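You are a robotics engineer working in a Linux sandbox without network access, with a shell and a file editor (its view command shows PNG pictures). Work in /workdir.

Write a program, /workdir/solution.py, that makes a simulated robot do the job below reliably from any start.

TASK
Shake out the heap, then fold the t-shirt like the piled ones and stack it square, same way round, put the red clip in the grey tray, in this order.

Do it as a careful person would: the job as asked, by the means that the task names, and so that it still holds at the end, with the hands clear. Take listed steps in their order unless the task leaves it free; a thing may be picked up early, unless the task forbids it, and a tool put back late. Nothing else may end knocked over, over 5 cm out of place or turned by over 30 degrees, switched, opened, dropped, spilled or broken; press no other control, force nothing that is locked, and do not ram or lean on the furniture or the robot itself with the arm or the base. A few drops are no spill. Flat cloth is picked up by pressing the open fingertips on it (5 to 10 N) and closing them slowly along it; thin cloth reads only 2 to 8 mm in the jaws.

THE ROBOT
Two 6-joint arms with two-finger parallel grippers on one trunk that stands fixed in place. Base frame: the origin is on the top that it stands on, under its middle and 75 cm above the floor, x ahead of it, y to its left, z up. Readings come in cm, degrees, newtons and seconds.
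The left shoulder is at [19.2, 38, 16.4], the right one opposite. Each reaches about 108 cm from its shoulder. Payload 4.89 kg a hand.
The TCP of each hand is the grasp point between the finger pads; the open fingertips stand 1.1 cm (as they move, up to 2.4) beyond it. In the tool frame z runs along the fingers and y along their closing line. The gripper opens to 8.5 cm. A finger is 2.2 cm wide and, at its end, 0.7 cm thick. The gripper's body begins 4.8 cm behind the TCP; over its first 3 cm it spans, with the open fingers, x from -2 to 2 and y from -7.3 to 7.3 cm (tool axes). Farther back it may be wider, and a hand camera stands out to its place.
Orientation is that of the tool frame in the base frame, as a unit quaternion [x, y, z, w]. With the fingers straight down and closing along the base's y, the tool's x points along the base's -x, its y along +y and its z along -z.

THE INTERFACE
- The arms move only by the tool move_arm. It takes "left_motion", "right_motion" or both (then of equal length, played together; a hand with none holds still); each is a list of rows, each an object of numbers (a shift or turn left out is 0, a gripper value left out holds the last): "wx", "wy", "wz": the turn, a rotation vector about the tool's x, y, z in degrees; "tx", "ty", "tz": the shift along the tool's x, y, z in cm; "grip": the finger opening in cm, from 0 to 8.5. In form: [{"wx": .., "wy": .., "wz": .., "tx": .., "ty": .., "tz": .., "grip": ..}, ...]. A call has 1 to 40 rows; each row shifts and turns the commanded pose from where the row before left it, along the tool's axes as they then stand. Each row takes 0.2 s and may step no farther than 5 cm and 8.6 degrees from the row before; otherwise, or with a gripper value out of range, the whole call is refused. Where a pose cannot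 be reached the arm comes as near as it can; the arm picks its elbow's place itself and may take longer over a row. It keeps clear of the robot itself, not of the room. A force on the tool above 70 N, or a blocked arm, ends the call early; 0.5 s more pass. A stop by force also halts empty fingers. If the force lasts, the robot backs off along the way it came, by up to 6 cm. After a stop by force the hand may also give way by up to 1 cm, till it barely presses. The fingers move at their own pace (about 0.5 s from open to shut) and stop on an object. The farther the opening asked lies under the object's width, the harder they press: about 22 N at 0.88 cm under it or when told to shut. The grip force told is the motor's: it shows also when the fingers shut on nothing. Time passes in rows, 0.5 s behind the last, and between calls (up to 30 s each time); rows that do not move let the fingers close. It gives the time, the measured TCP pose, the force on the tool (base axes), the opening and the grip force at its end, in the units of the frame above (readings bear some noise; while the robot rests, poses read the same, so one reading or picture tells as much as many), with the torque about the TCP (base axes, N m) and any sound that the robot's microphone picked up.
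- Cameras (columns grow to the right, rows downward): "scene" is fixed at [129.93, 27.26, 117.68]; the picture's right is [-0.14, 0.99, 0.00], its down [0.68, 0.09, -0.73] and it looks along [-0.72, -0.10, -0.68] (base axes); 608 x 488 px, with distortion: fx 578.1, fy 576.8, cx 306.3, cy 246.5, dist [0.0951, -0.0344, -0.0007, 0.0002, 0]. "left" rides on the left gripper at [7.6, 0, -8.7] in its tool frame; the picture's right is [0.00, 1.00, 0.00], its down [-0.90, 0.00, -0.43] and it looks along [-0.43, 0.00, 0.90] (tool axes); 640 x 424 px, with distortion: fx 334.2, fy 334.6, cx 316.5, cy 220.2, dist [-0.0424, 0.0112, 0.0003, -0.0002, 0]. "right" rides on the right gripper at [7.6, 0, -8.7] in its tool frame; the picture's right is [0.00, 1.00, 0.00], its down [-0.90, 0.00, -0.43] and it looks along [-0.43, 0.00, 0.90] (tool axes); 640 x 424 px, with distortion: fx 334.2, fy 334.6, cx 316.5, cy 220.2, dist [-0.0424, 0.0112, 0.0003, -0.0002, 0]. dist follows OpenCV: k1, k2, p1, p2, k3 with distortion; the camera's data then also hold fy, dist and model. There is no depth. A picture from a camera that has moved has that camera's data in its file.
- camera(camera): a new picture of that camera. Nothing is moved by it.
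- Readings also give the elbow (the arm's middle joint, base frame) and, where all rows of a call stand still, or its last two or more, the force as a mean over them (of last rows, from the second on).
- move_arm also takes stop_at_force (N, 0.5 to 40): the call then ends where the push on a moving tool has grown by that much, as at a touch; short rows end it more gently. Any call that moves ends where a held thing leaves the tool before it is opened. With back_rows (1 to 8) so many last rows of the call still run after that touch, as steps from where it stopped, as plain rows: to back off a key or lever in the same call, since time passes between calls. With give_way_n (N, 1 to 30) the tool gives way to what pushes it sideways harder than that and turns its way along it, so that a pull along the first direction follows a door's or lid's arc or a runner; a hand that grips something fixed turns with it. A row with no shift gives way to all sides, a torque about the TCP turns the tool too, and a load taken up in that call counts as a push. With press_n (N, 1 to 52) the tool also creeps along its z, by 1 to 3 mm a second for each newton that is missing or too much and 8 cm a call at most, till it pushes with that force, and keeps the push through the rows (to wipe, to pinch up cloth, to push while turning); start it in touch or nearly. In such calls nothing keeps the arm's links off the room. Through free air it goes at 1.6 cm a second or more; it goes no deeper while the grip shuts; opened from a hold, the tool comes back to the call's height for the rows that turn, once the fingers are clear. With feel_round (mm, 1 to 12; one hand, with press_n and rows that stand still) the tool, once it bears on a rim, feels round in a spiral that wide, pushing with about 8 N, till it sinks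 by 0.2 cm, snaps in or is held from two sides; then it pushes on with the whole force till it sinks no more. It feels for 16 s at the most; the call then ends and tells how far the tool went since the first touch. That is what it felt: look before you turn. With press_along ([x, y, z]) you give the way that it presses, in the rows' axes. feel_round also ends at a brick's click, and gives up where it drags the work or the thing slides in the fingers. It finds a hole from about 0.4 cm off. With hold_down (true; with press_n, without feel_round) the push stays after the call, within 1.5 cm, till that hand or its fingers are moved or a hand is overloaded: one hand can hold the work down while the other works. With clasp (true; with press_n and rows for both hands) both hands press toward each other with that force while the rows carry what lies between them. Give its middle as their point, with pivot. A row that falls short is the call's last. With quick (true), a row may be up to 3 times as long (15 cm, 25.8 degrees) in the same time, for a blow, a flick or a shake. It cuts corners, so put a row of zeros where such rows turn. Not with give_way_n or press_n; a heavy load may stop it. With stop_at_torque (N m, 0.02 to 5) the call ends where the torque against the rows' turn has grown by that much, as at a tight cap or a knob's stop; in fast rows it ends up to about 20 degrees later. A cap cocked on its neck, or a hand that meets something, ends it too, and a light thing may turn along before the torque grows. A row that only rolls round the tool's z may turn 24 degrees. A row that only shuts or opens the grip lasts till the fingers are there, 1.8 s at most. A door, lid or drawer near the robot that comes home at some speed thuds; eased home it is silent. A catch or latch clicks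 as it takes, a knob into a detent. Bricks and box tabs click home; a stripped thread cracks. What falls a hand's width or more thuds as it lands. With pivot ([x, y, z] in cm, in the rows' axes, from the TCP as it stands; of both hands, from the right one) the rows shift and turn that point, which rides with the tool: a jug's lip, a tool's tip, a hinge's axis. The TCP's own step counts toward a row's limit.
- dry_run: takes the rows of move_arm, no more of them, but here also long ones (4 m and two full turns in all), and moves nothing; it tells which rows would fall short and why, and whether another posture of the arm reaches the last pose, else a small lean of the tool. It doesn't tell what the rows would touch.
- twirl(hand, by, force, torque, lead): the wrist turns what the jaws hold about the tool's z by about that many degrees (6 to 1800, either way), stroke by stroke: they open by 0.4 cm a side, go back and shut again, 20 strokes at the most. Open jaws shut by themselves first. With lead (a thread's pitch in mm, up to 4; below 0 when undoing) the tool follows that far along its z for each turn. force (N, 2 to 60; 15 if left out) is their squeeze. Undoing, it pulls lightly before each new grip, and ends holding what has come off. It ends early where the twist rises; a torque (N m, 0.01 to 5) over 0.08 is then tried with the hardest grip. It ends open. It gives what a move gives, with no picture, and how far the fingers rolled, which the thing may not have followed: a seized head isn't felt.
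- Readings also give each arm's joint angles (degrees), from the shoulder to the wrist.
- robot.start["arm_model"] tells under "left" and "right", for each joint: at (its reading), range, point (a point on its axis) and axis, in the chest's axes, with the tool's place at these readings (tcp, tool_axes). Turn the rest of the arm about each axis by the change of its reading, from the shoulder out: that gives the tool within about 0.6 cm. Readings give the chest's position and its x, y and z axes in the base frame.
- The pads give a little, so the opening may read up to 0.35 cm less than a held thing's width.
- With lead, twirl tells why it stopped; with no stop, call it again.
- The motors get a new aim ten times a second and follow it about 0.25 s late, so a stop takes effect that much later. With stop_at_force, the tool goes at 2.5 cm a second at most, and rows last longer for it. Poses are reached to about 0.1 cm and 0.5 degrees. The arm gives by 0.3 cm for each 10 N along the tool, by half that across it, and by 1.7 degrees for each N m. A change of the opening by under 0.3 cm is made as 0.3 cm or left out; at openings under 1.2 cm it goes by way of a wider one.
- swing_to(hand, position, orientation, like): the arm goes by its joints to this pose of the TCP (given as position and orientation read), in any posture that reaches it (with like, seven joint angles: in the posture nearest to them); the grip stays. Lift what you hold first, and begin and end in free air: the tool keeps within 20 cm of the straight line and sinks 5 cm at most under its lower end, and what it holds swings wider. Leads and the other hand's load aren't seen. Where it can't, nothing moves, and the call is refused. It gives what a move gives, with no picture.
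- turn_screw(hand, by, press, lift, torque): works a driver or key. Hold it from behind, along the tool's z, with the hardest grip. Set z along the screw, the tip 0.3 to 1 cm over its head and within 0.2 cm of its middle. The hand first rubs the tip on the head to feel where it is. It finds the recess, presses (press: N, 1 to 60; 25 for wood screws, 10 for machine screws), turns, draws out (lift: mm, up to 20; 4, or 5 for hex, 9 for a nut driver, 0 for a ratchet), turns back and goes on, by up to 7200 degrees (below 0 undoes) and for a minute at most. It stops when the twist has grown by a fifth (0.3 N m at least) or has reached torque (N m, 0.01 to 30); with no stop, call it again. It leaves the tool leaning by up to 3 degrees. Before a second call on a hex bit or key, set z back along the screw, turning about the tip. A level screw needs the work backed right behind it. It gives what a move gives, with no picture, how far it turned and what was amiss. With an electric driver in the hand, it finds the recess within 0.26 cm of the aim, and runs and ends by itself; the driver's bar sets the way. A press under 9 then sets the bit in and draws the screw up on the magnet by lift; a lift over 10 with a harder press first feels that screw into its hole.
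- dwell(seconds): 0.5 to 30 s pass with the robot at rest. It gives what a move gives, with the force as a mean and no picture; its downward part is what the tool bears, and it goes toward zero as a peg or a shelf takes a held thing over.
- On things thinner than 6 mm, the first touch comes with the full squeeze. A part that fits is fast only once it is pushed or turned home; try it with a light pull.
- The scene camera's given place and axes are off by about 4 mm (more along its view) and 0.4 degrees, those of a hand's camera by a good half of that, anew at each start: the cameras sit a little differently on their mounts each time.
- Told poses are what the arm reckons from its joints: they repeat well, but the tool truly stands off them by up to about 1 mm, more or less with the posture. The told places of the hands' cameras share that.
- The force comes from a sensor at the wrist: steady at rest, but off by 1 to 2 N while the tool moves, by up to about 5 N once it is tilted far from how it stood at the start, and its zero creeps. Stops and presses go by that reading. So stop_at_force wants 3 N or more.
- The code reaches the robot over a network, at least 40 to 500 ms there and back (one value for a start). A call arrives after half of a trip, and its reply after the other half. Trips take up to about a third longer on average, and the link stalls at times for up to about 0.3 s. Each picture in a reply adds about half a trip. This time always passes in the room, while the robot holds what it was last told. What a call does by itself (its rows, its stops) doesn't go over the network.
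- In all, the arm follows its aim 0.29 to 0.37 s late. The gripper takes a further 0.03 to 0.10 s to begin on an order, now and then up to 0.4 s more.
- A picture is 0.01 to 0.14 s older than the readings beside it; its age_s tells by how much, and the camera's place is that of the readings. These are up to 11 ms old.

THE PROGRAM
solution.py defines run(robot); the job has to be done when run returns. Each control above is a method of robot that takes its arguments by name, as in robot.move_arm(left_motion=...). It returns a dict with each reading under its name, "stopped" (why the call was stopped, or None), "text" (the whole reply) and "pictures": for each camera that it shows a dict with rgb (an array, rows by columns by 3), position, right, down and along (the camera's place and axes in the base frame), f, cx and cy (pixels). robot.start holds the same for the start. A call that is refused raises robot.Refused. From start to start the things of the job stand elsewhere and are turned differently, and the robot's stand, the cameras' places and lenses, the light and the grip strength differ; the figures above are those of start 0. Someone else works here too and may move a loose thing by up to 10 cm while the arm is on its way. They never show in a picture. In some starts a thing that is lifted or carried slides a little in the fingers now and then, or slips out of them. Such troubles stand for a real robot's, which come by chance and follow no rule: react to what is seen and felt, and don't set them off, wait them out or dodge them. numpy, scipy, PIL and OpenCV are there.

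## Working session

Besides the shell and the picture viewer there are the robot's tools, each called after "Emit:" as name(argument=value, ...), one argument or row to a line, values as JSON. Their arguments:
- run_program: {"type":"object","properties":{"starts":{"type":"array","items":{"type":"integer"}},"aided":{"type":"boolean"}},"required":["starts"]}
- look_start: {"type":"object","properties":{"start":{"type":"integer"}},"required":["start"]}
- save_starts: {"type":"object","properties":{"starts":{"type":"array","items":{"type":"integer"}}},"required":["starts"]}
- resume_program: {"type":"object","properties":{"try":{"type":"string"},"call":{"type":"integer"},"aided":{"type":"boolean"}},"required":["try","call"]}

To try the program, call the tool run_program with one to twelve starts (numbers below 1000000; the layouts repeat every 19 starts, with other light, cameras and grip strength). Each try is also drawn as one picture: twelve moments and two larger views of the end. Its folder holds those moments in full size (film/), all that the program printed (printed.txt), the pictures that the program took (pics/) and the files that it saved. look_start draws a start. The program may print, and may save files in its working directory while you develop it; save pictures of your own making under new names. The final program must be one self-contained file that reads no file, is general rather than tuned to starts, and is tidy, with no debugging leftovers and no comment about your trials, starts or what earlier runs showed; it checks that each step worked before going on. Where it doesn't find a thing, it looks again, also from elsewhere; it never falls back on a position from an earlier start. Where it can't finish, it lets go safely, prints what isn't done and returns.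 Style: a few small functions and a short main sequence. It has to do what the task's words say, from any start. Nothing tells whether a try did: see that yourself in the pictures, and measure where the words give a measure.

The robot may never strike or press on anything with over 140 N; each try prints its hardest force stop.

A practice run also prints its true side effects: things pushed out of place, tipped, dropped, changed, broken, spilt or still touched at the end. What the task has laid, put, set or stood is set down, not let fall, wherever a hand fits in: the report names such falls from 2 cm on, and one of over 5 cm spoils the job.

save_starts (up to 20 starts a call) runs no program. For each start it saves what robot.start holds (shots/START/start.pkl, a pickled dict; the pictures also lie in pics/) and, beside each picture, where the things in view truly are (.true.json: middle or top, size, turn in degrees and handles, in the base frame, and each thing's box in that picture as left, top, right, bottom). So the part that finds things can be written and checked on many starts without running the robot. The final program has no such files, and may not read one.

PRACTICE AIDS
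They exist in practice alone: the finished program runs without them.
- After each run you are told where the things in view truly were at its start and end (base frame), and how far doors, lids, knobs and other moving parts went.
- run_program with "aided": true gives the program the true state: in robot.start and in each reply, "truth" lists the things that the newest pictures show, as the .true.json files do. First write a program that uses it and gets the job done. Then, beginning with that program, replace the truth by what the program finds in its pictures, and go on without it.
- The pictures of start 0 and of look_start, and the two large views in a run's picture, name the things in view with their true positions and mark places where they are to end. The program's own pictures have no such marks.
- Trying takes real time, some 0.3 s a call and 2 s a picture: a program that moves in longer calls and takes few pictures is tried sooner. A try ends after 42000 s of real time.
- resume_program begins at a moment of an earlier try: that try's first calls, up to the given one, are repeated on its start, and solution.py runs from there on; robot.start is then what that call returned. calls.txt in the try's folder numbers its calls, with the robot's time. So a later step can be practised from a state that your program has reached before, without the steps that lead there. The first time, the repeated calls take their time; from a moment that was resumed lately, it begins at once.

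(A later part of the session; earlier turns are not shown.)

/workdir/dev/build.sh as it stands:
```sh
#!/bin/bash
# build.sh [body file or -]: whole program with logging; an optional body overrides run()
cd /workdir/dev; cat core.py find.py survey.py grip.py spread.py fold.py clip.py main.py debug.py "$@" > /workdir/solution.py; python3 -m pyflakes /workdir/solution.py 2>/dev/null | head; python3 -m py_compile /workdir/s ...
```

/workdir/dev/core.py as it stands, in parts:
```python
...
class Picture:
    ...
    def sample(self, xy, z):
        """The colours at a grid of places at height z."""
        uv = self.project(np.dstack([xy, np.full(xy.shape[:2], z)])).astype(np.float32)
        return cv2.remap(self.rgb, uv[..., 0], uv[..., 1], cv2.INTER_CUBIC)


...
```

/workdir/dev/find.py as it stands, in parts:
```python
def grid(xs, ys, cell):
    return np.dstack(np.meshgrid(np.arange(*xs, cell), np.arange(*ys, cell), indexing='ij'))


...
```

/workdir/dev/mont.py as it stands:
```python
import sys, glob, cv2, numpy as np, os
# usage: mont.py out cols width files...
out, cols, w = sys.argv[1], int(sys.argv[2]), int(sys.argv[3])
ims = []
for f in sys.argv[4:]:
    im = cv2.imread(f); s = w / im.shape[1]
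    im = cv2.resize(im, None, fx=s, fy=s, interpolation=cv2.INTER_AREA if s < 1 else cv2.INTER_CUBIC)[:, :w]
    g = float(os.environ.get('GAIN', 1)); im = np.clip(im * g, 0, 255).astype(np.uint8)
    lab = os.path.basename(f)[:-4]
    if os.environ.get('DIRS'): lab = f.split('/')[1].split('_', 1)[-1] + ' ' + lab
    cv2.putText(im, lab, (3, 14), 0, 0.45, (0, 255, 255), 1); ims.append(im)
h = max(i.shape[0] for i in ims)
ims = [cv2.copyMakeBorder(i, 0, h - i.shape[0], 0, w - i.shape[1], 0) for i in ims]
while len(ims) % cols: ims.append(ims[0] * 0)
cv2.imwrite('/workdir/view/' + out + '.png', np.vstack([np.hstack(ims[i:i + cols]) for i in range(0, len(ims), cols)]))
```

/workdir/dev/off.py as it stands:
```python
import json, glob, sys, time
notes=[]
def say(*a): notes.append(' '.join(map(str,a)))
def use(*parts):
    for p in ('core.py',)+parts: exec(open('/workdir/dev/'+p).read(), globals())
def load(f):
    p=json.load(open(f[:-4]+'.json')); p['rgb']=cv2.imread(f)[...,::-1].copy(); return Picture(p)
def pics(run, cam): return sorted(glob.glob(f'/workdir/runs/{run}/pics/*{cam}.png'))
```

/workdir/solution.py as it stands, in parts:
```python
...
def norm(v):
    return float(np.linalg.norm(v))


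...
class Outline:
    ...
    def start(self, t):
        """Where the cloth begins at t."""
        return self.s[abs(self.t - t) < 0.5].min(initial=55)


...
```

```bash
cd /workdir/dev; sed -i "/s.k = getattr/d" debug.py; ./build.sh; cat > mock.py <<'EOF'
"""mock.py RUN: runs solution.py against a pose-tracking mock that replays RUN's pictures"""
import sys, os, glob, json, pickle, runpy, numpy as np, cv2
from scipy.spatial.transform import Rotation as Rot
run = sys.argv[1]; os.makedirs('/tmp/mock', exist_ok=True); os.chdir('/tmp/mock'); open('log.txt', 'w')
class Robot:
    class Refused(Exception): pass
    def __init__(s):
        s.start = pickle.load(open('/workdir/shots/0/start.pkl', 'rb')); s.L = {k: v for k, v in s.start.items() if k != 'pictures'}
        s.pics = {c: sorted(glob.glob(f'/workdir/runs/{run}/pics/*{c}.png'))[1:] for c in ('left', 'right', 'scene')}
    def move_arm(s, stop_at_force=None, quick=False, **m):
        L = s.L = dict(s.L, stopped=None, text=''); assert len({len(v) for v in m.values()}) == 1
        for k, rows in m.items():
            h = k.split('_')[0]; p, R = np.array(L[h + '_position'], float), Rot.from_quat(L[h + '_orientation']); assert 1 <= len(rows) <= 40
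            for r in rows:
                t, w = np.array([r.get('t' + a, 0) for a in 'xyz']), np.array([r.get('w' + a, 0) for a in 'xyz']); f = 3 if quick else 1
                assert np.linalg.norm(t) <= 5 * f and np.linalg.norm(w) <= 8.6 * f, (t, w)
                if stop_at_force and p[2] < 7.5 and h == 'right': L['stopped'] = 'force'; break
                p = p + R.apply(t); R = R * Rot.from_rotvec(w, degrees=True)
                if 'grip' in r: assert 0 <= r['grip'] <= 8.5; L[h + '_width'] = max(r['grip'], 0.3); L[h + '_grasp_force'] = 20 * (r['grip'] < 0.2)
            L[h + '_position'], L[h + '_orientation'] = p.tolist(), R.as_quat().tolist()
        L['time'] += 0.2 * len(rows) + 0.5
        return L
    def camera(s, camera):
        f = s.pics[camera].pop(0) if len(s.pics[camera]) > 1 else s.pics[camera][0]
        p = json.load(open(f[:-4] + '.json')); p['rgb'] = cv2.imread(f)[..., ::-1].copy()
        return dict(s.L, pictures={camera: p})
runpy.run_path('/workdir/solution.py')['run'](Robot())
EOF
python3 mock.py 031_start5; grep -v '^\[' /tmp/mock/log.txt | cut -c1-150; tail -1 /tmp/mock/log.txt
```

```text
Shirt: the hem did not come to lie open
Not done: the shirt is not folded and stacked
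Not done: the clip or the tray was not found
tray score 0.078
pile ends 0.061 0.02
room 50.4 [ 29.1 -29.3] [-3.9 21.6 17.6  4.4] 6.5
tip [46.5 -3.  43.2] 26.9
tip [43.7 13.  28.8] 39.8
sides [20.6 10.6] 9.1 8.4 20.6 reach -28.4 15.6 31.8 775
sides [18.8  3.4] 9.8 15.6 15.8 reach -22.6 22.4 31.6 949
hem [-0.6 -0.6 -0.   0.4  2.8]
sides [ 9.2 11.4] 3.3 15.8 15.8 reach -24.0 19.4 41.6 1337
hem [-0.8 -0.2 -0.   0.8  3.2]
sides [ 9.6 11.2] 1.6 15.6 15.8 reach -24.0 19.4 41.6 1335
hem [-1.  -0.6 -0.   1.   2.4]
TROUBLE the hem did not come to lie open
tray score 0.0
tray score 0.0
tray score 0.0
tray score 0.0
[96] t=165 L38.0,26.0,27.5 F0 w5.00 
```

Emit:
run_program(
  starts=[0,4,5,14,17,10],
  aided=true,
)

```text
start 0: the program ran to its end; ended at 227 s after 106 calls; force stops 0; side effects: none; picture: runs/033_start0/film.png
truly, at the start (base frame, cm): teal t-shirt middle [26.9, 10.1, 3.7], its own corners (two of the hem, then the upper outer ends) [[18.9, 10.1, 0.2], [26.3, 11.3, 0.1], [31.8, 0.7, 0.1], [21.5, 18.3, 0.1]], the middle of its top edge [35.2, 8.8, 0.5], 19% lying open; red clip middle [30.9, 50.8, 1.6], turned 156.0 degrees; grey tray top [21.2, 44.1, 1.0], turned 95.0 degrees; washcloth middle [17.0, 59.8, 2.2], its own corners [[18.1, 64.6, 0.3], [10.9, 55.8, 0.3], [20.4, 57.7, 3.9], [26.3, 66.8, 0.3]], 28% lying open; clip tray middle [21.2, 44.1, 2.0], turned 95.0 degrees; returns board middle [26.4, 44.5, 0.3], turned 95.0 degrees; folded teal t-shirt middle [31.0, -25.0, 3.7], turned 88.0 degrees; folded teal t-shirt middle [31.2, -24.0, 1.6], turned 86.0 degrees; stock board middle [31.8, -24.6, 0.3], turned 87.0 degrees
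truly, at the end (base frame, cm): teal t-shirt middle [35.9, 22.3, 2.4], its own corners (two of the hem, then the upper outer ends) [[35.4, 15.8, 0.8], [31.2, 9.4, 1.0], [41.6, 25.4, 1.7], [33.3, 25.8, 5.3]], the middle of its top edge [27.2, 27.8, 2.1], 26% lying open; red clip middle [21.3, 44.4, 2.0], turned -171.0 degrees; grey tray top [21.2, 44.1, 1.0], turned 95.0 degrees; folded teal t-shirt middle [31.0, -25.0, 3.7], turned 88.0 degrees; folded teal t-shirt middle [31.2, -24.0, 1.6], turned 86.0 degrees; stock board middle [31.8, -24.6, 0.3], turned 87.0 degrees; returns board middle [26.4, 44.5, 0.3], turned 95.0 degrees; clip tray middle [21.2, 44.1, 2.0], turned 95.0 degrees; left drawer of the table middle [30.2, -26.0, -9.5], slid to 0.0 (shut 0.0, open 31.0); right drawer of the table middle [30.2, 34.0, -9.5], slid to 0.0 (shut 0.0, open 31.0)
truly, parts that move: left drawer of the table slides from 0 (shut) to 310 (open) mm: 0 at the start, 0 to 0 on the way, 0 at the end; right drawer of the table slides from 0 (shut) to 310 (open) mm: 0 at the start, 0 to 0 on the way, 0 at the end; brown mailer left front ear turns from 90 (shut) to 0 (open) degrees: -0 at the start, -0 to -0 on the way, -0 at the end; brown mailer front wall turns from 90 (shut) to 0 (open) degrees: 0 at the start, 0 to 0 on the way, 0 at the end; brown mailer right front ear turns from 90 (shut) to 0 (open) degrees: -0 at the start, -0 to -0 on the way, -0 at the end
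Shirt: the hem did not come to lie open
Not done: the shirt is not folded and stacked

start 4: the program ran to its end; ended at 261 s after 125 calls; force stops 0; side effects: none; picture: runs/033_start4/film.png
truly, at the start (base frame, cm): teal t-shirt middle [37.8, 67.1, 3.7], its own corners (two of the hem, then the upper outer ends) [[37.3, 75.0, 0.2], [38.9, 67.8, 0.1], [28.8, 61.6, 0.1], [45.7, 73.1, 0.2]], the middle of its top edge [37.1, 58.7, 0.5], 19% lying open; red clip middle [36.5, 50.5, 1.6], turned 0.0 degrees; grey tray top [24.8, 44.6, 1.0], turned -17.0 degrees; washcloth middle [12.0, 64.8, 2.2], its own corners [[13.1, 69.6, 0.3], [5.9, 60.8, 0.3], [15.4, 62.7, 3.9], [21.3, 71.8, 0.3]], 28% lying open; clip tray middle [24.8, 44.6, 2.0], turned -17.0 degrees; returns board middle [27.0, 47.2, 0.3], turned 101.0 degrees; folded teal t-shirt middle [26.3, -20.9, 3.7], turned 103.0 degrees; folded teal t-shirt middle [26.1, -20.7, 1.6], turned 101.0 degrees; stock board middle [26.9, -20.3, 0.3], turned 102.0 degrees
truly, at the end (base frame, cm): teal t-shirt middle [29.2, -20.2, 6.1], its own corners (two of the hem, then the upper outer ends) [[24.2, -27.1, 6.1], [21.9, -18.7, 6.0], [23.7, -16.8, 5.7], [21.9, -21.6, 5.4]], the middle of its top edge [17.4, -21.3, 4.1], 31% lying open; red clip middle [24.5, 45.7, 2.0], turned 12.0 degrees; grey tray top [24.8, 44.6, 1.0], turned -17.0 degrees; folded teal t-shirt middle [29.3, -20.0, 3.7], turned 99.0 degrees; folded teal t-shirt middle [29.1, -19.7, 1.6], turned 97.0 degrees; stock board middle [29.9, -19.4, 0.3], turned 98.0 degrees; clip tray middle [24.8, 44.6, 2.0], turned -17.0 degrees; returns board middle [27.0, 47.2, 0.3], turned 101.0 degrees; left drawer of the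 table middle [25.2, -21.0, -9.5], slid to 0.0 (shut 0.0, open 31.0); right drawer of the table middle [25.2, 39.0, -9.5], slid to 0.0 (shut 0.0, open 31.0)
truly, parts that move: left drawer of the table slides from 0 (shut) to 310 (open) mm: 0 at the start, 0 to 0 on the way, 0 at the end; right drawer of the table slides from 0 (shut) to 310 (open) mm: 0 at the start, 0 to 0 on the way, 0 at the end; brown mailer left front ear turns from 90 (shut) to 0 (open) degrees: -0 at the start, -0 to -0 on the way, -0 at the end; brown mailer front wall turns from 90 (shut) to 0 (open) degrees: 0 at the start, 0 to 0 on the way, 0 at the end; brown mailer right front ear turns from 90 (shut) to 0 (open) degrees: -0 at the start, -0 to -0 on the way, -0 at the end

start 5: the program ran to its end; ended at 228 s after 109 calls; force stops 0; side effects: none; picture: runs/033_start5/film.png
truly, at the start (base frame, cm): teal t-shirt middle [26.9, 10.1, 3.7], its own corners (two of the hem, then the upper outer ends) [[18.9, 10.1, 0.2], [26.3, 11.3, 0.1], [31.8, 0.7, 0.1], [21.5, 18.3, 0.1]], the middle of its top edge [35.2, 8.8, 0.5], 19% lying open; red clip middle [34.6, 49.0, 1.6], turned 120.0 degrees; grey tray top [34.0, 38.6, 1.0], turned 4.0 degrees; clip tray middle [34.0, 38.6, 2.0], turned 4.0 degrees; returns board middle [29.6, 43.5, 0.3], turned 97.0 degrees; washcloth middle [17.0, 59.8, 2.2], its own corners [[18.1, 64.6, 0.3], [10.9, 55.8, 0.3], [20.4, 57.7, 3.9], [26.3, 66.8, 0.3]], 28% lying open; folded teal t-shirt middle [28.8, -29.5, 3.7], turned 86.0 degrees; folded teal t-shirt middle [28.9, -28.3, 1.6], turned 84.0 degrees; stock board middle [29.5, -29.1, 0.3], turned 85.0 degrees
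truly, at the end (base frame, cm): teal t-shirt middle [32.2, 7.5, 2.0], its own corners (two of the hem, then the upper outer ends) [[28.0, 14.7, 2.1], [28.0, 22.9, 0.4], [29.9, 22.4, 1.4], [39.0, -12.9, 0.4]], the middle of its top edge [28.4, 0.2, 2.1], 36% lying open; red clip middle [34.5, 38.9, 2.0], turned 173.0 degrees; grey tray top [34.0, 38.6, 1.0], turned 4.0 degrees; folded teal t-shirt middle [28.8, -29.5, 3.7], turned 86.0 degrees; folded teal t-shirt middle [28.9, -28.3, 1.6], turned 84.0 degrees; stock board middle [29.5, -29.1, 0.3], turned 85.0 degrees; clip tray middle [34.0, 38.6, 2.0], turned 4.0 degrees; returns board middle [29.6, 43.5, 0.3], turned 97.0 degrees; left drawer of the table middle [30.2, -26.0, -9.5], slid to 0.0 (shut 0.0, open 31.0); right drawer of the table middle [30.2, 34.0, -9.5], slid to 0.0 (shut 0.0, open 31.0)
truly, parts that move: left drawer of the table slides from 0 (shut) to 310 (open) mm: 0 at the start, 0 to 0 on the way, 0 at the end; right drawer of the table slides from 0 (shut) to 310 (open) mm: 0 at the start, 0 to 0 on the way, 0 at the end; brown mailer left outer wall turns from 90 (shut) to 0 (open) degrees: -0 at the start, -0 to -0 on the way, -0 at the end; brown mailer left front ear turns from 90 (shut) to 0 (open) degrees: -0 at the start, -0 to -0 on the way, -0 at the end; brown mailer front wall turns from 90 (shut) to 0 (open) degrees: 0 at the start, 0 to 0 on the way, 0 at the end; brown mailer right inner wall turns from 90 (shut) to 0 (open) degrees: 0 at the start, 0 to 0 on the way, 0 at the end; brown mailer right wall top turns from 90 (shut) to 0 (open) degrees: 0 at the start, 0 to 0 on the way, 0 at the end; brown mailer right outer wall turns from 90 (shut) to 0 (open) degrees: -0 at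 the start, -0 to -0 on the way, -0 at the end
Shirt: the hem did not come to lie open
Not done: the shirt is not folded and stacked

start 14: the program ran to its end; ended at 149 s after 77 calls; force stops 1, the hardest at 70 N; side effects: none; picture: runs/033_start14/film.png
truly, at the start (base frame, cm): teal t-shirt middle [26.9, 20.1, 3.7], its own corners (two of the hem, then the upper outer ends) [[18.9, 20.1, 0.2], [26.3, 21.3, 0.1], [31.8, 10.7, 0.1], [21.5, 28.3, 0.1]], the middle of its top edge [35.2, 18.8, 0.5], 19% lying open; red clip middle [39.2, 52.7, 1.6], turned 142.0 degrees; grey tray top [25.5, 53.9, 1.0], turned 90.0 degrees; washcloth middle [17.0, 69.8, 2.2], its own corners [[18.1, 74.6, 0.3], [10.9, 65.8, 0.3], [20.4, 67.7, 3.9], [26.3, 76.8, 0.3]], 28% lying open; clip tray middle [25.5, 53.9, 2.0], turned 90.0 degrees; folded teal t-shirt middle [27.7, -15.3, 3.7], turned 64.0 degrees; folded teal t-shirt middle [28.3, -15.1, 1.6], turned 62.0 degrees; returns board middle [30.7, 53.9, 0.3], turned 90.0 degrees; stock board middle [28.6, -15.2, 0.3], turned 63.0 degrees
truly, at the end (base frame, cm): teal t-shirt middle [36.2, 12.9, 1.2], its own corners (two of the hem, then the upper outer ends) [[23.3, -3.2, 0.8], [17.2, 25.0, 0.6], [44.6, 33.4, 1.5], [44.5, -5.2, 1.4]], the middle of its top edge [33.9, 15.3, 2.2], 57% lying open; red clip middle [25.4, 53.6, 2.0], turned -149.0 degrees; grey tray top [25.5, 53.9, 1.0], turned 90.0 degrees; folded teal t-shirt middle [30.7, -14.7, 3.7], turned 63.0 degrees; folded teal t-shirt middle [31.3, -14.7, 1.6], turned 60.0 degrees; stock board middle [31.5, -14.8, 0.3], turned 62.0 degrees; returns board middle [30.7, 53.9, 0.3], turned 90.0 degrees; clip tray middle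 [25.5, 53.9, 2.0], turned 90.0 degrees; right drawer of the table middle [30.2, 44.0, -9.5], slid to 0.0 (shut 0.0, open 31.0)
truly, parts that move: right drawer of the table slides from 0 (shut) to 310 (open) mm: 0 at the start, 0 to 0 on the way, 0 at the end
Shirt: stopped in row 3 (right hand): the force on the tool passed its limit at 70 N (the readings are from after the stop); the commanded pose is now the measured one
Not done: the shirt is not folded and stacked

start 17: the program ran to its end; ended at 269 s after 125 calls; force stops 0; side effects: none; picture: runs/033_start17/film.png
truly, at the start (base frame, cm): teal t-shirt middle [26.1, 19.9, 3.7], its own corners (two of the hem, then the upper outer ends) [[34.1, 19.9, 0.2], [26.7, 18.7, 0.1], [21.2, 29.3, 0.1], [31.5, 11.7, 0.1]], the middle of its top edge [17.8, 21.2, 0.5], 19% lying open; red clip middle [40.5, 61.8, 1.5], turned -3.0 degrees; grey tray top [30.4, 51.3, 1.0], turned 136.0 degrees; clip tray middle [30.4, 51.3, 2.0], turned 136.0 degrees; folded teal t-shirt middle [29.0, -17.1, 3.7], turned 62.0 degrees; returns board middle [32.6, 55.4, 0.3], turned 89.0 degrees; folded teal t-shirt middle [29.7, -16.9, 1.6], turned 59.0 degrees; stock board middle [29.9, -17.0, 0.3], turned 61.0 degrees; left drawer of the table middle [30.2, -16.0, -9.5], slid to 0.0 (shut 0.0, open 31.0)
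truly, at the end (base frame, cm): teal t-shirt middle [31.7, -16.2, 6.3], its own corners (two of the hem, then the upper outer ends) [[20.9, -17.4, 5.5], [29.2, -6.8, 4.9], [28.9, -10.1, 6.2], [25.3, -12.4, 6.4]], the middle of its top edge [23.6, -9.6, 4.9], 29% lying open; red clip middle [30.0, 51.5, 2.0], turned 23.0 degrees; grey tray top [30.4, 51.3, 1.0], turned 136.0 degrees; folded teal t-shirt middle [32.0, -16.2, 3.7], turned 57.0 degrees; folded teal t-shirt middle [32.8, -16.0, 1.6], turned 54.0 degrees; stock board middle [32.9, -16.2, 0.3], turned 56.0 degrees; left drawer of the table middle [30.2, -16.0, -9.5], slid to 0.0 (shut 0.0, open 31.0); clip tray middle [30.4, 51.3, 2.0], turned 136.0 degrees; returns board middle [32.6, 55.4, 0.3], turned 89.0 degrees; right drawer of the table middle [30.2, 44.0, -9.5], slid to 0.0 (shut 0.0, open 31.0)
truly, parts that move: left drawer of the table slides from 0 (shut) to 310 (open) mm: 0 at the start, 0 to 0 on the way, 0 at the end; right drawer of the table slides from 0 (shut) to 310 (open) mm: 0 at the start, 0 to 0 on the way, 0 at the end; brown mailer left front ear turns from 90 (shut) to 0 (open) degrees: -0 at the start, -0 to -0 on the way, -0 at the end; brown mailer front wall turns from 90 (shut) to 0 (open) degrees: 0 at the start, 0 to 0 on the way, 0 at the end; brown mailer right front ear turns from 90 (shut) to 0 (open) degrees: -0 at the start, -0 to -0 on the way, -0 at the end

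start 10: the program ran to its end; ended at 275 s after 127 calls; force stops 0; side effects: none; picture: runs/033_start10/film.png
truly, at the start (base frame, cm): teal t-shirt middle [26.9, 10.1, 3.7], its own corners (two of the hem, then the upper outer ends) [[18.9, 10.1, 0.2], [26.3, 11.3, 0.1], [31.8, 0.7, 0.1], [21.5, 18.3, 0.1]], the middle of its top edge [35.2, 8.8, 0.5], 19% lying open; red clip middle [33.1, 50.9, 1.6], turned 79.0 degrees; grey tray top [32.9, 39.8, 1.0], turned -22.0 degrees; returns board middle [29.6, 45.3, 0.3], turned 89.0 degrees; washcloth middle [17.0, 59.8, 2.2], its own corners [[18.1, 64.6, 0.3], [10.9, 55.8, 0.3], [20.4, 57.7, 3.9], [26.3, 66.8, 0.3]], 28% lying open; clip tray middle [32.9, 39.8, 2.0], turned -22.0 degrees
truly, at the end (base frame, cm): teal t-shirt middle [27.7, -30.9, 6.2], its own corners (two of the hem, then the upper outer ends) [[21.3, -38.0, 5.8], [20.9, -27.6, 5.8], [20.6, -27.2, 5.9], [21.1, -35.1, 6.4]], the middle of its top edge [16.1, -30.8, 4.6], 29% lying open; red clip middle [32.2, 39.3, 2.0], turned -5.0 degrees; grey tray top [32.9, 39.8, 1.0], turned -22.0 degrees; folded teal t-shirt middle [27.7, -30.5, 3.7], turned 96.0 degrees; folded teal t-shirt middle [27.5, -30.0, 1.6], turned 93.0 degrees; stock board middle [28.3, -29.9, 0.3], turned 94.0 degrees; clip tray middle [32.9, 39.8, 2.0], turned -22.0 degrees; returns board middle [29.6, 45.3, 0.3], turned 89.0 degrees; left drawer of the table middle [30.2, -26.0, -9.5], slid to 0.0 (shut 0.0, open 31.0); right drawer of the table middle [30.2, 34.0, -9.5], slid to 0.0 (shut 0.0, open 31.0)
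truly, parts that move: left drawer of the table slides from 0 (shut) to 310 (open) mm: 0 at the start, 0 to 0 on the way, 0 at the end; right drawer of the table slides from 0 (shut) to 310 (open) mm: 0 at the start, 0 to 0 on the way, 0 at the end; brown mailer left front ear turns from 90 (shut) to 0 (open) degrees: -0 at the start, -0 to -0 on the way, -0 at the end; brown mailer front wall turns from 90 (shut) to 0 (open) degrees: 0 at the start, 0 to 0 on the way, 0 at the end; brown mailer right front ear turns from 90 (shut) to 0 (open) degrees: -0 at the start, -0 to -0 on the way, -0 at the end
```

```bash
cd /workdir; for s in 0 5 4 17 10 14; do echo == $s; grep -v '^\[' runs/033_start$s/log.txt | grep -v 'tray\|pile ends\|^clip' | cut -c1-130; done; tail -32 runs/033_start14/log.txt | head -12
```

```text
== 0
room 50.6 [ 31.3 -24.8] [-1.6 21.9 17.7  4.7] 12.5
tip [38.9 16.1 44.8] 23.7
tip [42.  13.4 24.8] 43.2
sides [36.3 -4.4] 62.2 6.4 13.4 reach -12.4 13.4 42.0 524
sides [18.6 12.6] 3.0 20.2 21.0 reach -21.4 21.0 31.0 1146
sides [19.7 13.1] 2.5 15.2 18.2 reach -18.4 18.2 29.4 995
sides [16.7 12. ] 13.7 16.6 19.0 reach -21.0 18.8 33.8 1036
TROUBLE the hem did not come to lie open
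== 5
room 50.4 [ 29.1 -29.3] [-3.8 21.5 17.5  4.6] 6.5
tip [38.9 11.2 44. ] 24.7
tip [41.  -1.  25.2] 43.5
sides [27.6  1.3] 10.2 15.6 19.6 reach -21.0 24.0 25.8 704
sides [16.8  8.8] -6.8 14.8 15.6 reach -20.2 21.2 32.6 940
hem [ 2.6  1.2 -0.  -0.8 -1.4]
sides [22.   6.8] -5.2 14.8 18.6 reach -20.6 23.2 27.2 796
sides [20.8  5.9] 0.5 12.8 17.2 reach -16.6 19.0 26.4 692
TROUBLE the hem did not come to lie open
== 4
room 45.4 [ 26.5 -20.8] [13.3 21.7 17.5  4.7] 10.5
tip [46.8 13.2 46. ] 22.7
tip [46.1  6.9 22.8] 45.5
sides [23.9 12.4] -16.8 9.6 28.8 reach -19.4 28.8 26.0 720
sides [14.2  9.1] 5.4 15.6 15.8 reach -19.8 20.4 29.2 918
hem [ 0.2 -0.  -0.   0.4  1. ]
sides [14.2  9.1] 5.4 15.2 16.2 reach -19.8 20.4 29.2 918
sides [11.1 10.4] 0.5 15.2 15.4 reach -20.2 19.4 36.6 1157
hem [-0. -0. -0. -0. -0.]
sides [11.1 10.4] 0.5 15.4 15.8 reach -20.2 19.4 36.6 1157
face False [11.1, 10.44] 0.53
strip [11.3 10.9] -1.1 [9.0, 8.6, 9.0, 9.0, 9.0, 9.2, 9.0, 9.0, 9.0, 9.0, 9.2, 9.2, 9.2, 9.2, 9.0, 8.8, 8.6, 9.0] -9.2 9.2
bundle [33.3 11.2] -7.3 22.2 -9.8 9.6 17.4 [np.float64(0.2), np.float64(-0.2), np.float64(-0.0)]
beyond [ 1.8 -0.1  2.5  0.9]
== 17
room 50.2 [ 28.9 -17.2] [-28.1  21.9  17.9   4.6] 12.5
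tip [44.1  4.2 43.2] 26.2
tip [44.4 14.6 24.8] 43.3
sides [21.6 16.4] 16.7 8.4 31.2 reach -33.2 13.0 32.4 791
sides [15.3 11. ] 1.2 15.0 17.2 reach -22.0 23.2 32.2 1033
hem [1.2 0.4 0.2 0.6 1.8]
sides [15.3 11. ] 1.2 14.8 15.6 reach -22.0 23.2 32.2 1033
sides [11.1 12.5] 0.4 15.2 15.4 reach -21.0 19.0 42.6 1320
hem [ 0.4  0.2 -0.  -0.   0.2]
sides [11.1 12.5] 0.4 15.4 15.8 reach -21.0 19.0 42.6 1320
face False [11.1, 12.47] 0.35
strip [10.5 12.3] 0.9 [9.4, 9.4, 9.4, 9.4, 9.4, 9.4, 9.4, 9.2, 9.4, 9.2, 9.2, 9.2, 9.2, 9.2, 9.2, 9.2, 9.2, 9.0] -9.4 9.4
bundle [31.3 12.6] 0.9 20.2 -9.8 9.6 21.4 [np.float64(-0.0), np.float64(-0.0), np.float64(0.2)]
beyond [ 2.  -0.1  1.9  0.9]
== 10
room 50.4 [ 27.8 -30.5] [ 5.3 21.6 17.5  4.6] 9.0
tip [38.1 12.2 45.2] 23.4
tip [39.4  3.4 26.4] 42.1
sides [24.6 10.8] -1.4 15.6 16.0 reach -24.0 22.8 25.2 802
hem [ 1.4  0.2 -0.   1.6  2.6]
sides [22.   9.3] -1.5 15.6 16.0 reach -22.4 24.8 27.6 893
hem [ 1.4  0.6 -0.  -0.4 -0.6]
sides [22.   9.3] -1.5 15.2 16.6 reach -22.4 24.8 27.6 893
sides [11.1  9.1] 0.7 15.2 15.4 reach -19.8 20.2 42.6 1329
hem [ 0.2  0.2 -0.  -0.2 -0. ]
sides [11.1  9.1] 0.7 15.2 16.0 reach -19.8 20.2 42.6 1329
face False [11.1, 9.14] 0.71
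strip [10.3  8.7] 1.6 [9.2, 9.2, 9.2, 9.4, 9.2, 9.2, 9.2, 9.0, 9.0, 9.0, 9.0, 9.0, 9.0, 9.0, 9.0, 9.0, 9.0, 9.0] -9.4 9.2
bundle [30.9  9. ] 1.7 19.8 -9.4 9.2 22.2 [np.float64(0.4), np.float64(-0.2), np.float64(0.2)]
beyond [ 2.  -0.2  1.8  0.6]
== 14
room 50.4 [ 28.1 -15.4] [-25.9  21.7  17.7   4.7] 12.5
tip [38.9 16.5 45.2] 23.4
tip [37.3  6.  26.4] 42.4
sides [28.2  9.4] -0.0 14.8 27.0 reach -20.6 27.0 20.4 670
sides [18.3 13.4] -8.9 14.6 16.4 reach -17.4 24.0 32.0 841
hem [ 5.2  2.4 -0.2 -2.2  2.2]
TROUBLE stopped in row 3 (right hand): the force on the tool passed its limit at 70 N (the readings are from after the stop); the 
[53] t=109 L38.0,31.3,11.4 F0 w4.05 R26.9,-4.0,11.2 F-1 w4.01 
[54] t=110 L38.0,31.2,7.3 F0 w4.05 R26.9,-4.0,7.2 F-0 w4.01 
[55] t=111 L38.0,31.3,5.1 F0 w4.05 R27.1,-3.9,6.4 F5 w4.05 stopped in row 3 (right hand): the force on the tool passed its limit at 70 N (the reading
TROUBLE stopped in row 3 (right hand): the force on the tool passed its limit at 70 N (the readings are from after the stop); the commanded pose is now the measured one
[56] t=113 L38.0,31.2,16.5 F-1 w4.05 R27.0,-4.0,16.5 F-2 w4.01 
[57] t=114 L37.9,31.2,18.5 F-1 w5.04 R27.1,-4.0,18.5 F0 w5.00 
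[58] t=116 L38.0,26.0,27.6 F-0 w5.04 
[59] t=118 R38.0,-22.2,24.4 F-1 w5.00 
[60] t=121 L43.1,48.0,36.9 F0 w8.51 R38.0,-22.1,24.4 F-1 w5.00 
[61] look left [[[23,-3,1],[17,25,1],[45,33,2],[44,-5,1]],0.57]
tray score 0.093
clip and tray Box(middle=array([38.97481918, 52.65448761]), angle=-38.04703903198242, length=5.731668949127197, width=2.7117600440979004, top=0.0) Box(middle=array([25.  , 53.96]), angle=0, length=10.0, width=10.0, top=0.0)
```

```bash
cd /workdir; cat > dev/tops.py <<'EOF'
"""tops.py RUN...: overhead pictures of the shirt (after the heap), as file names"""
import sys, json, glob
for run in sys.argv[1:]:
    fs = []
    for f in sorted(glob.glob(f'runs/{run}/pics/*left.png')):
        p = json.load(open(f[:-4] + '.json'))
        if p['position'][2] > 60 and p['position'][1] < 20 and p['along'][2] < -0.95: fs.append(f)
    print(*fs)
EOF
python3 dev/orth.py 6 4 56 -22 40 0.24 0.3 $(python3 dev/tops.py 033_start0 033_start5 033_start14 033_start4 033_start17 033_start10)
```

```text
(no output)
```

View /workdir/view/a.png

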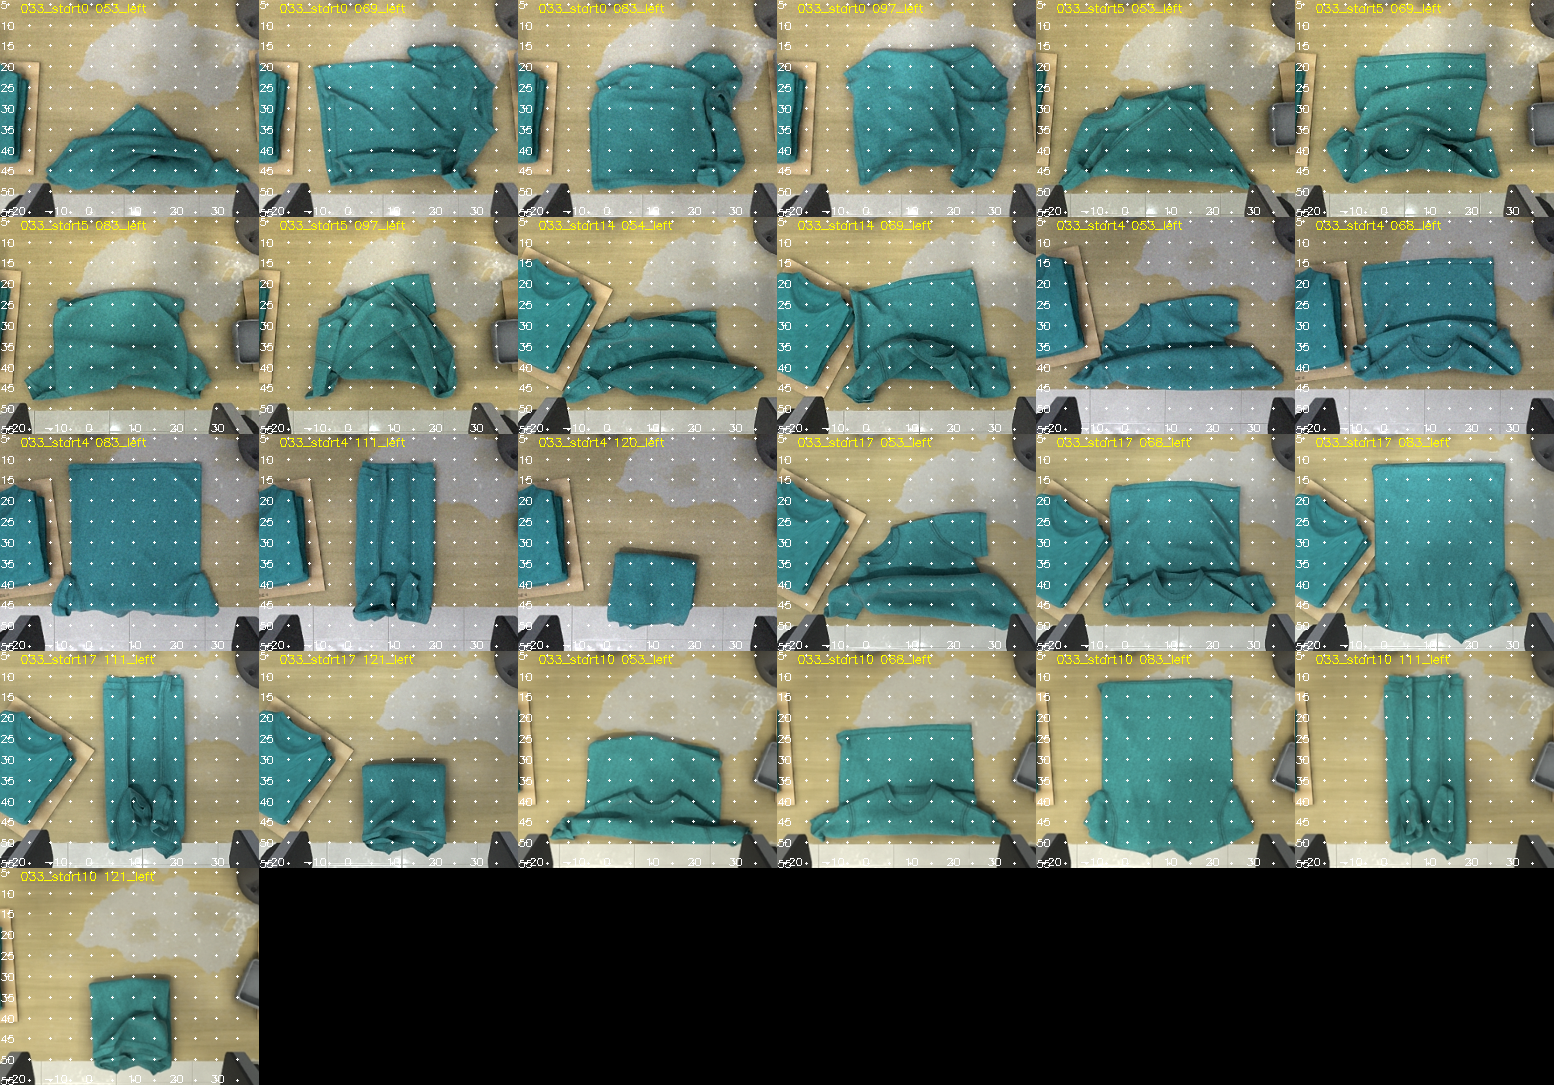

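```bash
cd /workdir; sed -n '34,47p' runs/033_start17/log.txt | cut -c1-120; ls runs/033_start17/film runs/033_start14/film; GAIN=1.3 DIRS=1 python3 dev/mont.py b 4 390 $(ls runs/033_start14/film/* | sed -n '4,11p') $(ls runs/033_start17/film/* | sed -n '3,6p')
```

```text
[30] t=55 L48.9,31.5,27.1 F-2 w7.08 
[31] look left [[[39,11,39],[45,17,22],[36,12,25],[42,11,70]],0.13]
[32] t=57 L42.0,32.7,27.1 F-2 w7.08 
[33] look left [[[39,11,39],[46,17,22],[37,12,25],[42,11,70]],0.13]
tip [44.4 14.6 24.8] 43.3
[34] t=61 L44.4,15.1,25.5 F-2 w0.12 
[35] t=63 L38.1,35.1,50.2 F-2 w0.12 R38.5,-10.3,50.3 F0 w0.24 
[36] t=64 L38.2,35.1,50.2 F-1 w0.12 R38.4,-10.3,50.3 F0 w0.24 
[37] t=67 L38.1,35.1,50.2 F-2 w0.12 R38.4,-10.3,50.4 F-1 w0.24 
[38] t=73 L46.6,34.6,4.5 F0 w0.12 R46.8,-9.5,4.5 F0 w0.24 
[39] t=74 L47.3,36.4,12.5 F-0 w2.95 R47.4,-11.4,12.5 F0 w2.95 
[40] t=78 L41.1,12.5,50.9 F-1 w8.52 R38.2,-22.0,24.5 F1 w2.95 
[41] look left [[[35,19,0],[48,38,1],[24,27,0],[46,-10,1]],0.56]
sides [21.6 16.4] 16.7 8.4 31.2 reach -33.2 13.0 32.4 791
runs/033_start14/film:
00_0s.png
01_11s.png
02_23s.png
03_37s.png
04_48s.png
05_60s.png
06_78s.png
07_90s.png
08_104s.png
09_116s.png
10_132s.png
11_149s.png

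runs/033_start17/film:
00_0s.png
01_21s.png
02_42s.png
03_61s.png
04_78s.png
05_100s.png
06_112s.png
07_135s.png
08_161s.png
09_193s.png
10_234s.png
11_269s.png
```

View /workdir/view/b.png

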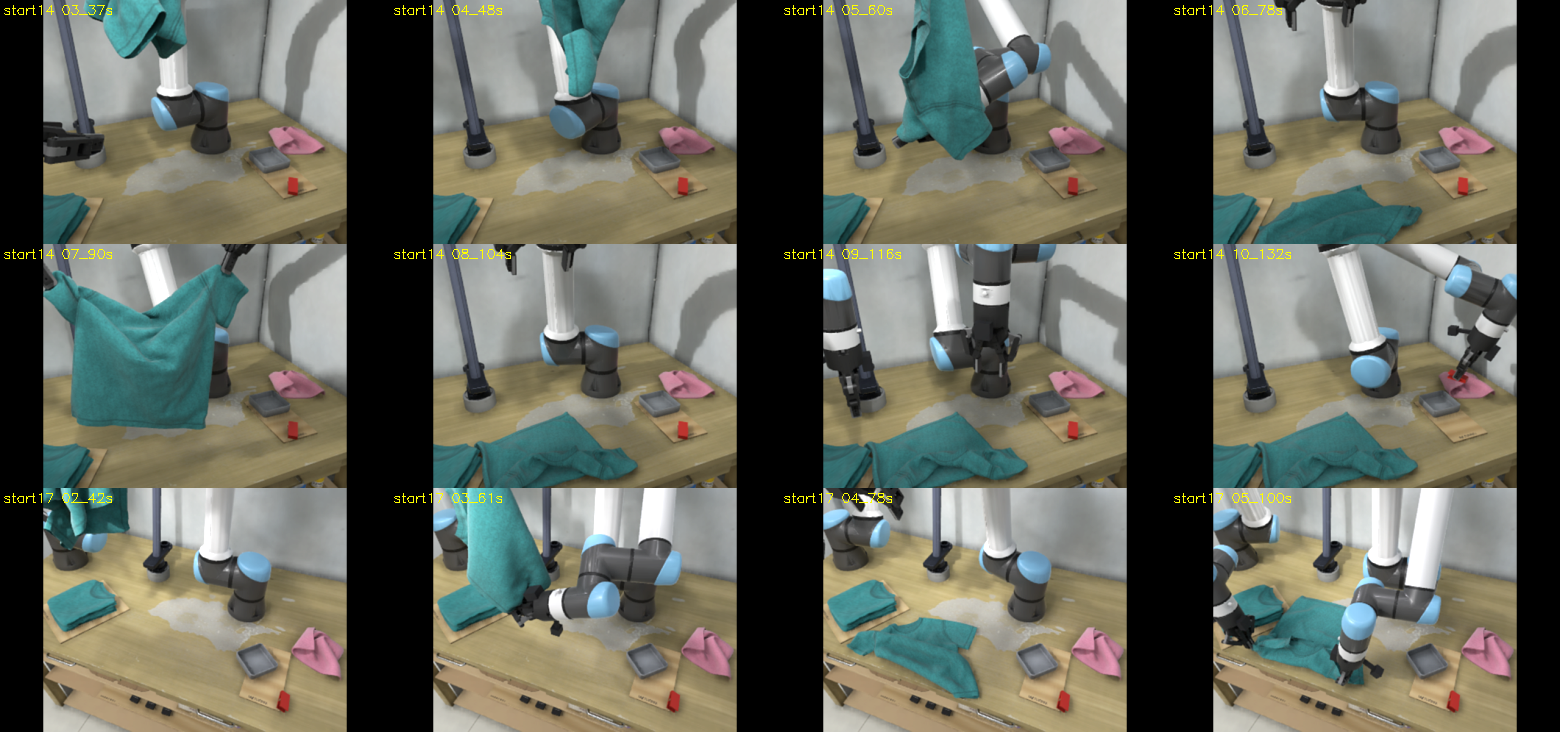

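```bash
cd /workdir; python3 - <<'EOF'
import sys; sys.path.insert(0,'dev')
exec(open('dev/off.py').read()); use('find.py')
ims=[]
for run,c in (('033_start4',(29.3,-20)),('033_start17',(32,-16.2)),('033_start10',(27.7,-30.5))):
    row=[]
    for f in pics(run,'right')[-2:]:
        xy=grid((c[0]-19,c[0]+19),(c[1]-19,c[1]+19),0.1); im=load(f).sample(xy,5.5)[...,::-1].astype(float)
        row.append(np.clip(im*190/np.percentile(im[...,1],90),0,255).astype(np.uint8))
    f=sorted(glob.glob(f'runs/{run}/film/*'))[-1]; im=cv2.imread(f)
    ims.append(np.vstack(row))
cv2.imwrite('view/a.png',np.hstack(ims))
EOF
grep -A22 '^bundle' runs/033_start17/log.txt | cut -c1-110
```

```text
bundle [31.3 12.6] 0.9 20.2 -9.8 9.6 21.4 [np.float64(-0.0), np.float64(-0.0), np.float64(0.2)]
[95] t=211 L38.0,26.1,27.5 F1 w8.47 R36.2,-17.3,36.9 F1 w8.52 
[96] look right [[[51,8,2],[51,20,2],[46,17,2],[46,14,2]],0.27]
pile ends 0.061 0.018
[97] t=216 L31.4,19.1,11.8 F0 w5.47 R31.5,6.3,12.0 F0 w5.52 
[98] t=217 L31.4,19.1,7.8 F0 w5.47 R31.5,6.3,7.9 F0 w5.52 
[99] t=218 L31.4,19.1,2.9 F1 w5.47 R31.5,6.3,3.0 F0 w5.52 
[100] t=220 L34.1,19.1,3.0 F14 w0.72 R34.2,6.5,3.1 F11 w0.84 
[101] t=222 L44.2,19.3,33.3 F-1 w0.65 R44.7,6.4,32.7 F0 w0.67 
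[102] t=226 L26.1,-4.0,21.6 F-1 w0.65 R19.2,-14.8,21.9 F2 w0.67 
[103] t=228 L43.6,-16.2,7.8 F2 w0.65 R36.6,-27.0,7.9 F2 w0.67 
[104] t=230 L46.1,-17.9,15.7 F-0 w3.05 R39.2,-28.6,15.9 F-0 w3.00 
[105] t=234 L38.0,26.0,27.5 F0 w3.05 
[106] t=238 L38.0,26.0,27.5 F0 w3.05 R39.0,-16.2,36.9 F1 w8.52 
[107] look right [[[21,-17,6],[29,-7,5],[29,-10,6],[25,-12,6]],0.29]
beyond [ 2.  -0.1  1.9  0.9]
[108] t=241 L43.1,48.0,37.0 F-0 w8.52 R38.0,-21.9,24.5 F1 w8.52 
[109] look left [[[21,-17,6],[29,-7,5],[29,-10,6],[25,-12,6]],0.29]
tray score 0.08
clip and tray Box(middle=array([40.20999527, 61.41999817]), angle=0.0, length=5.599997520446777, width=3.10000
[110] t=244 L41.0,61.5,11.8 F-0 w4.20 
[111] look left [[[21,-17,6],[29,-7,5],[29,-10,6],[25,-12,6]],0.29]
[112] t=245 L41.2,61.8,7.0 F0 w4.20 
```

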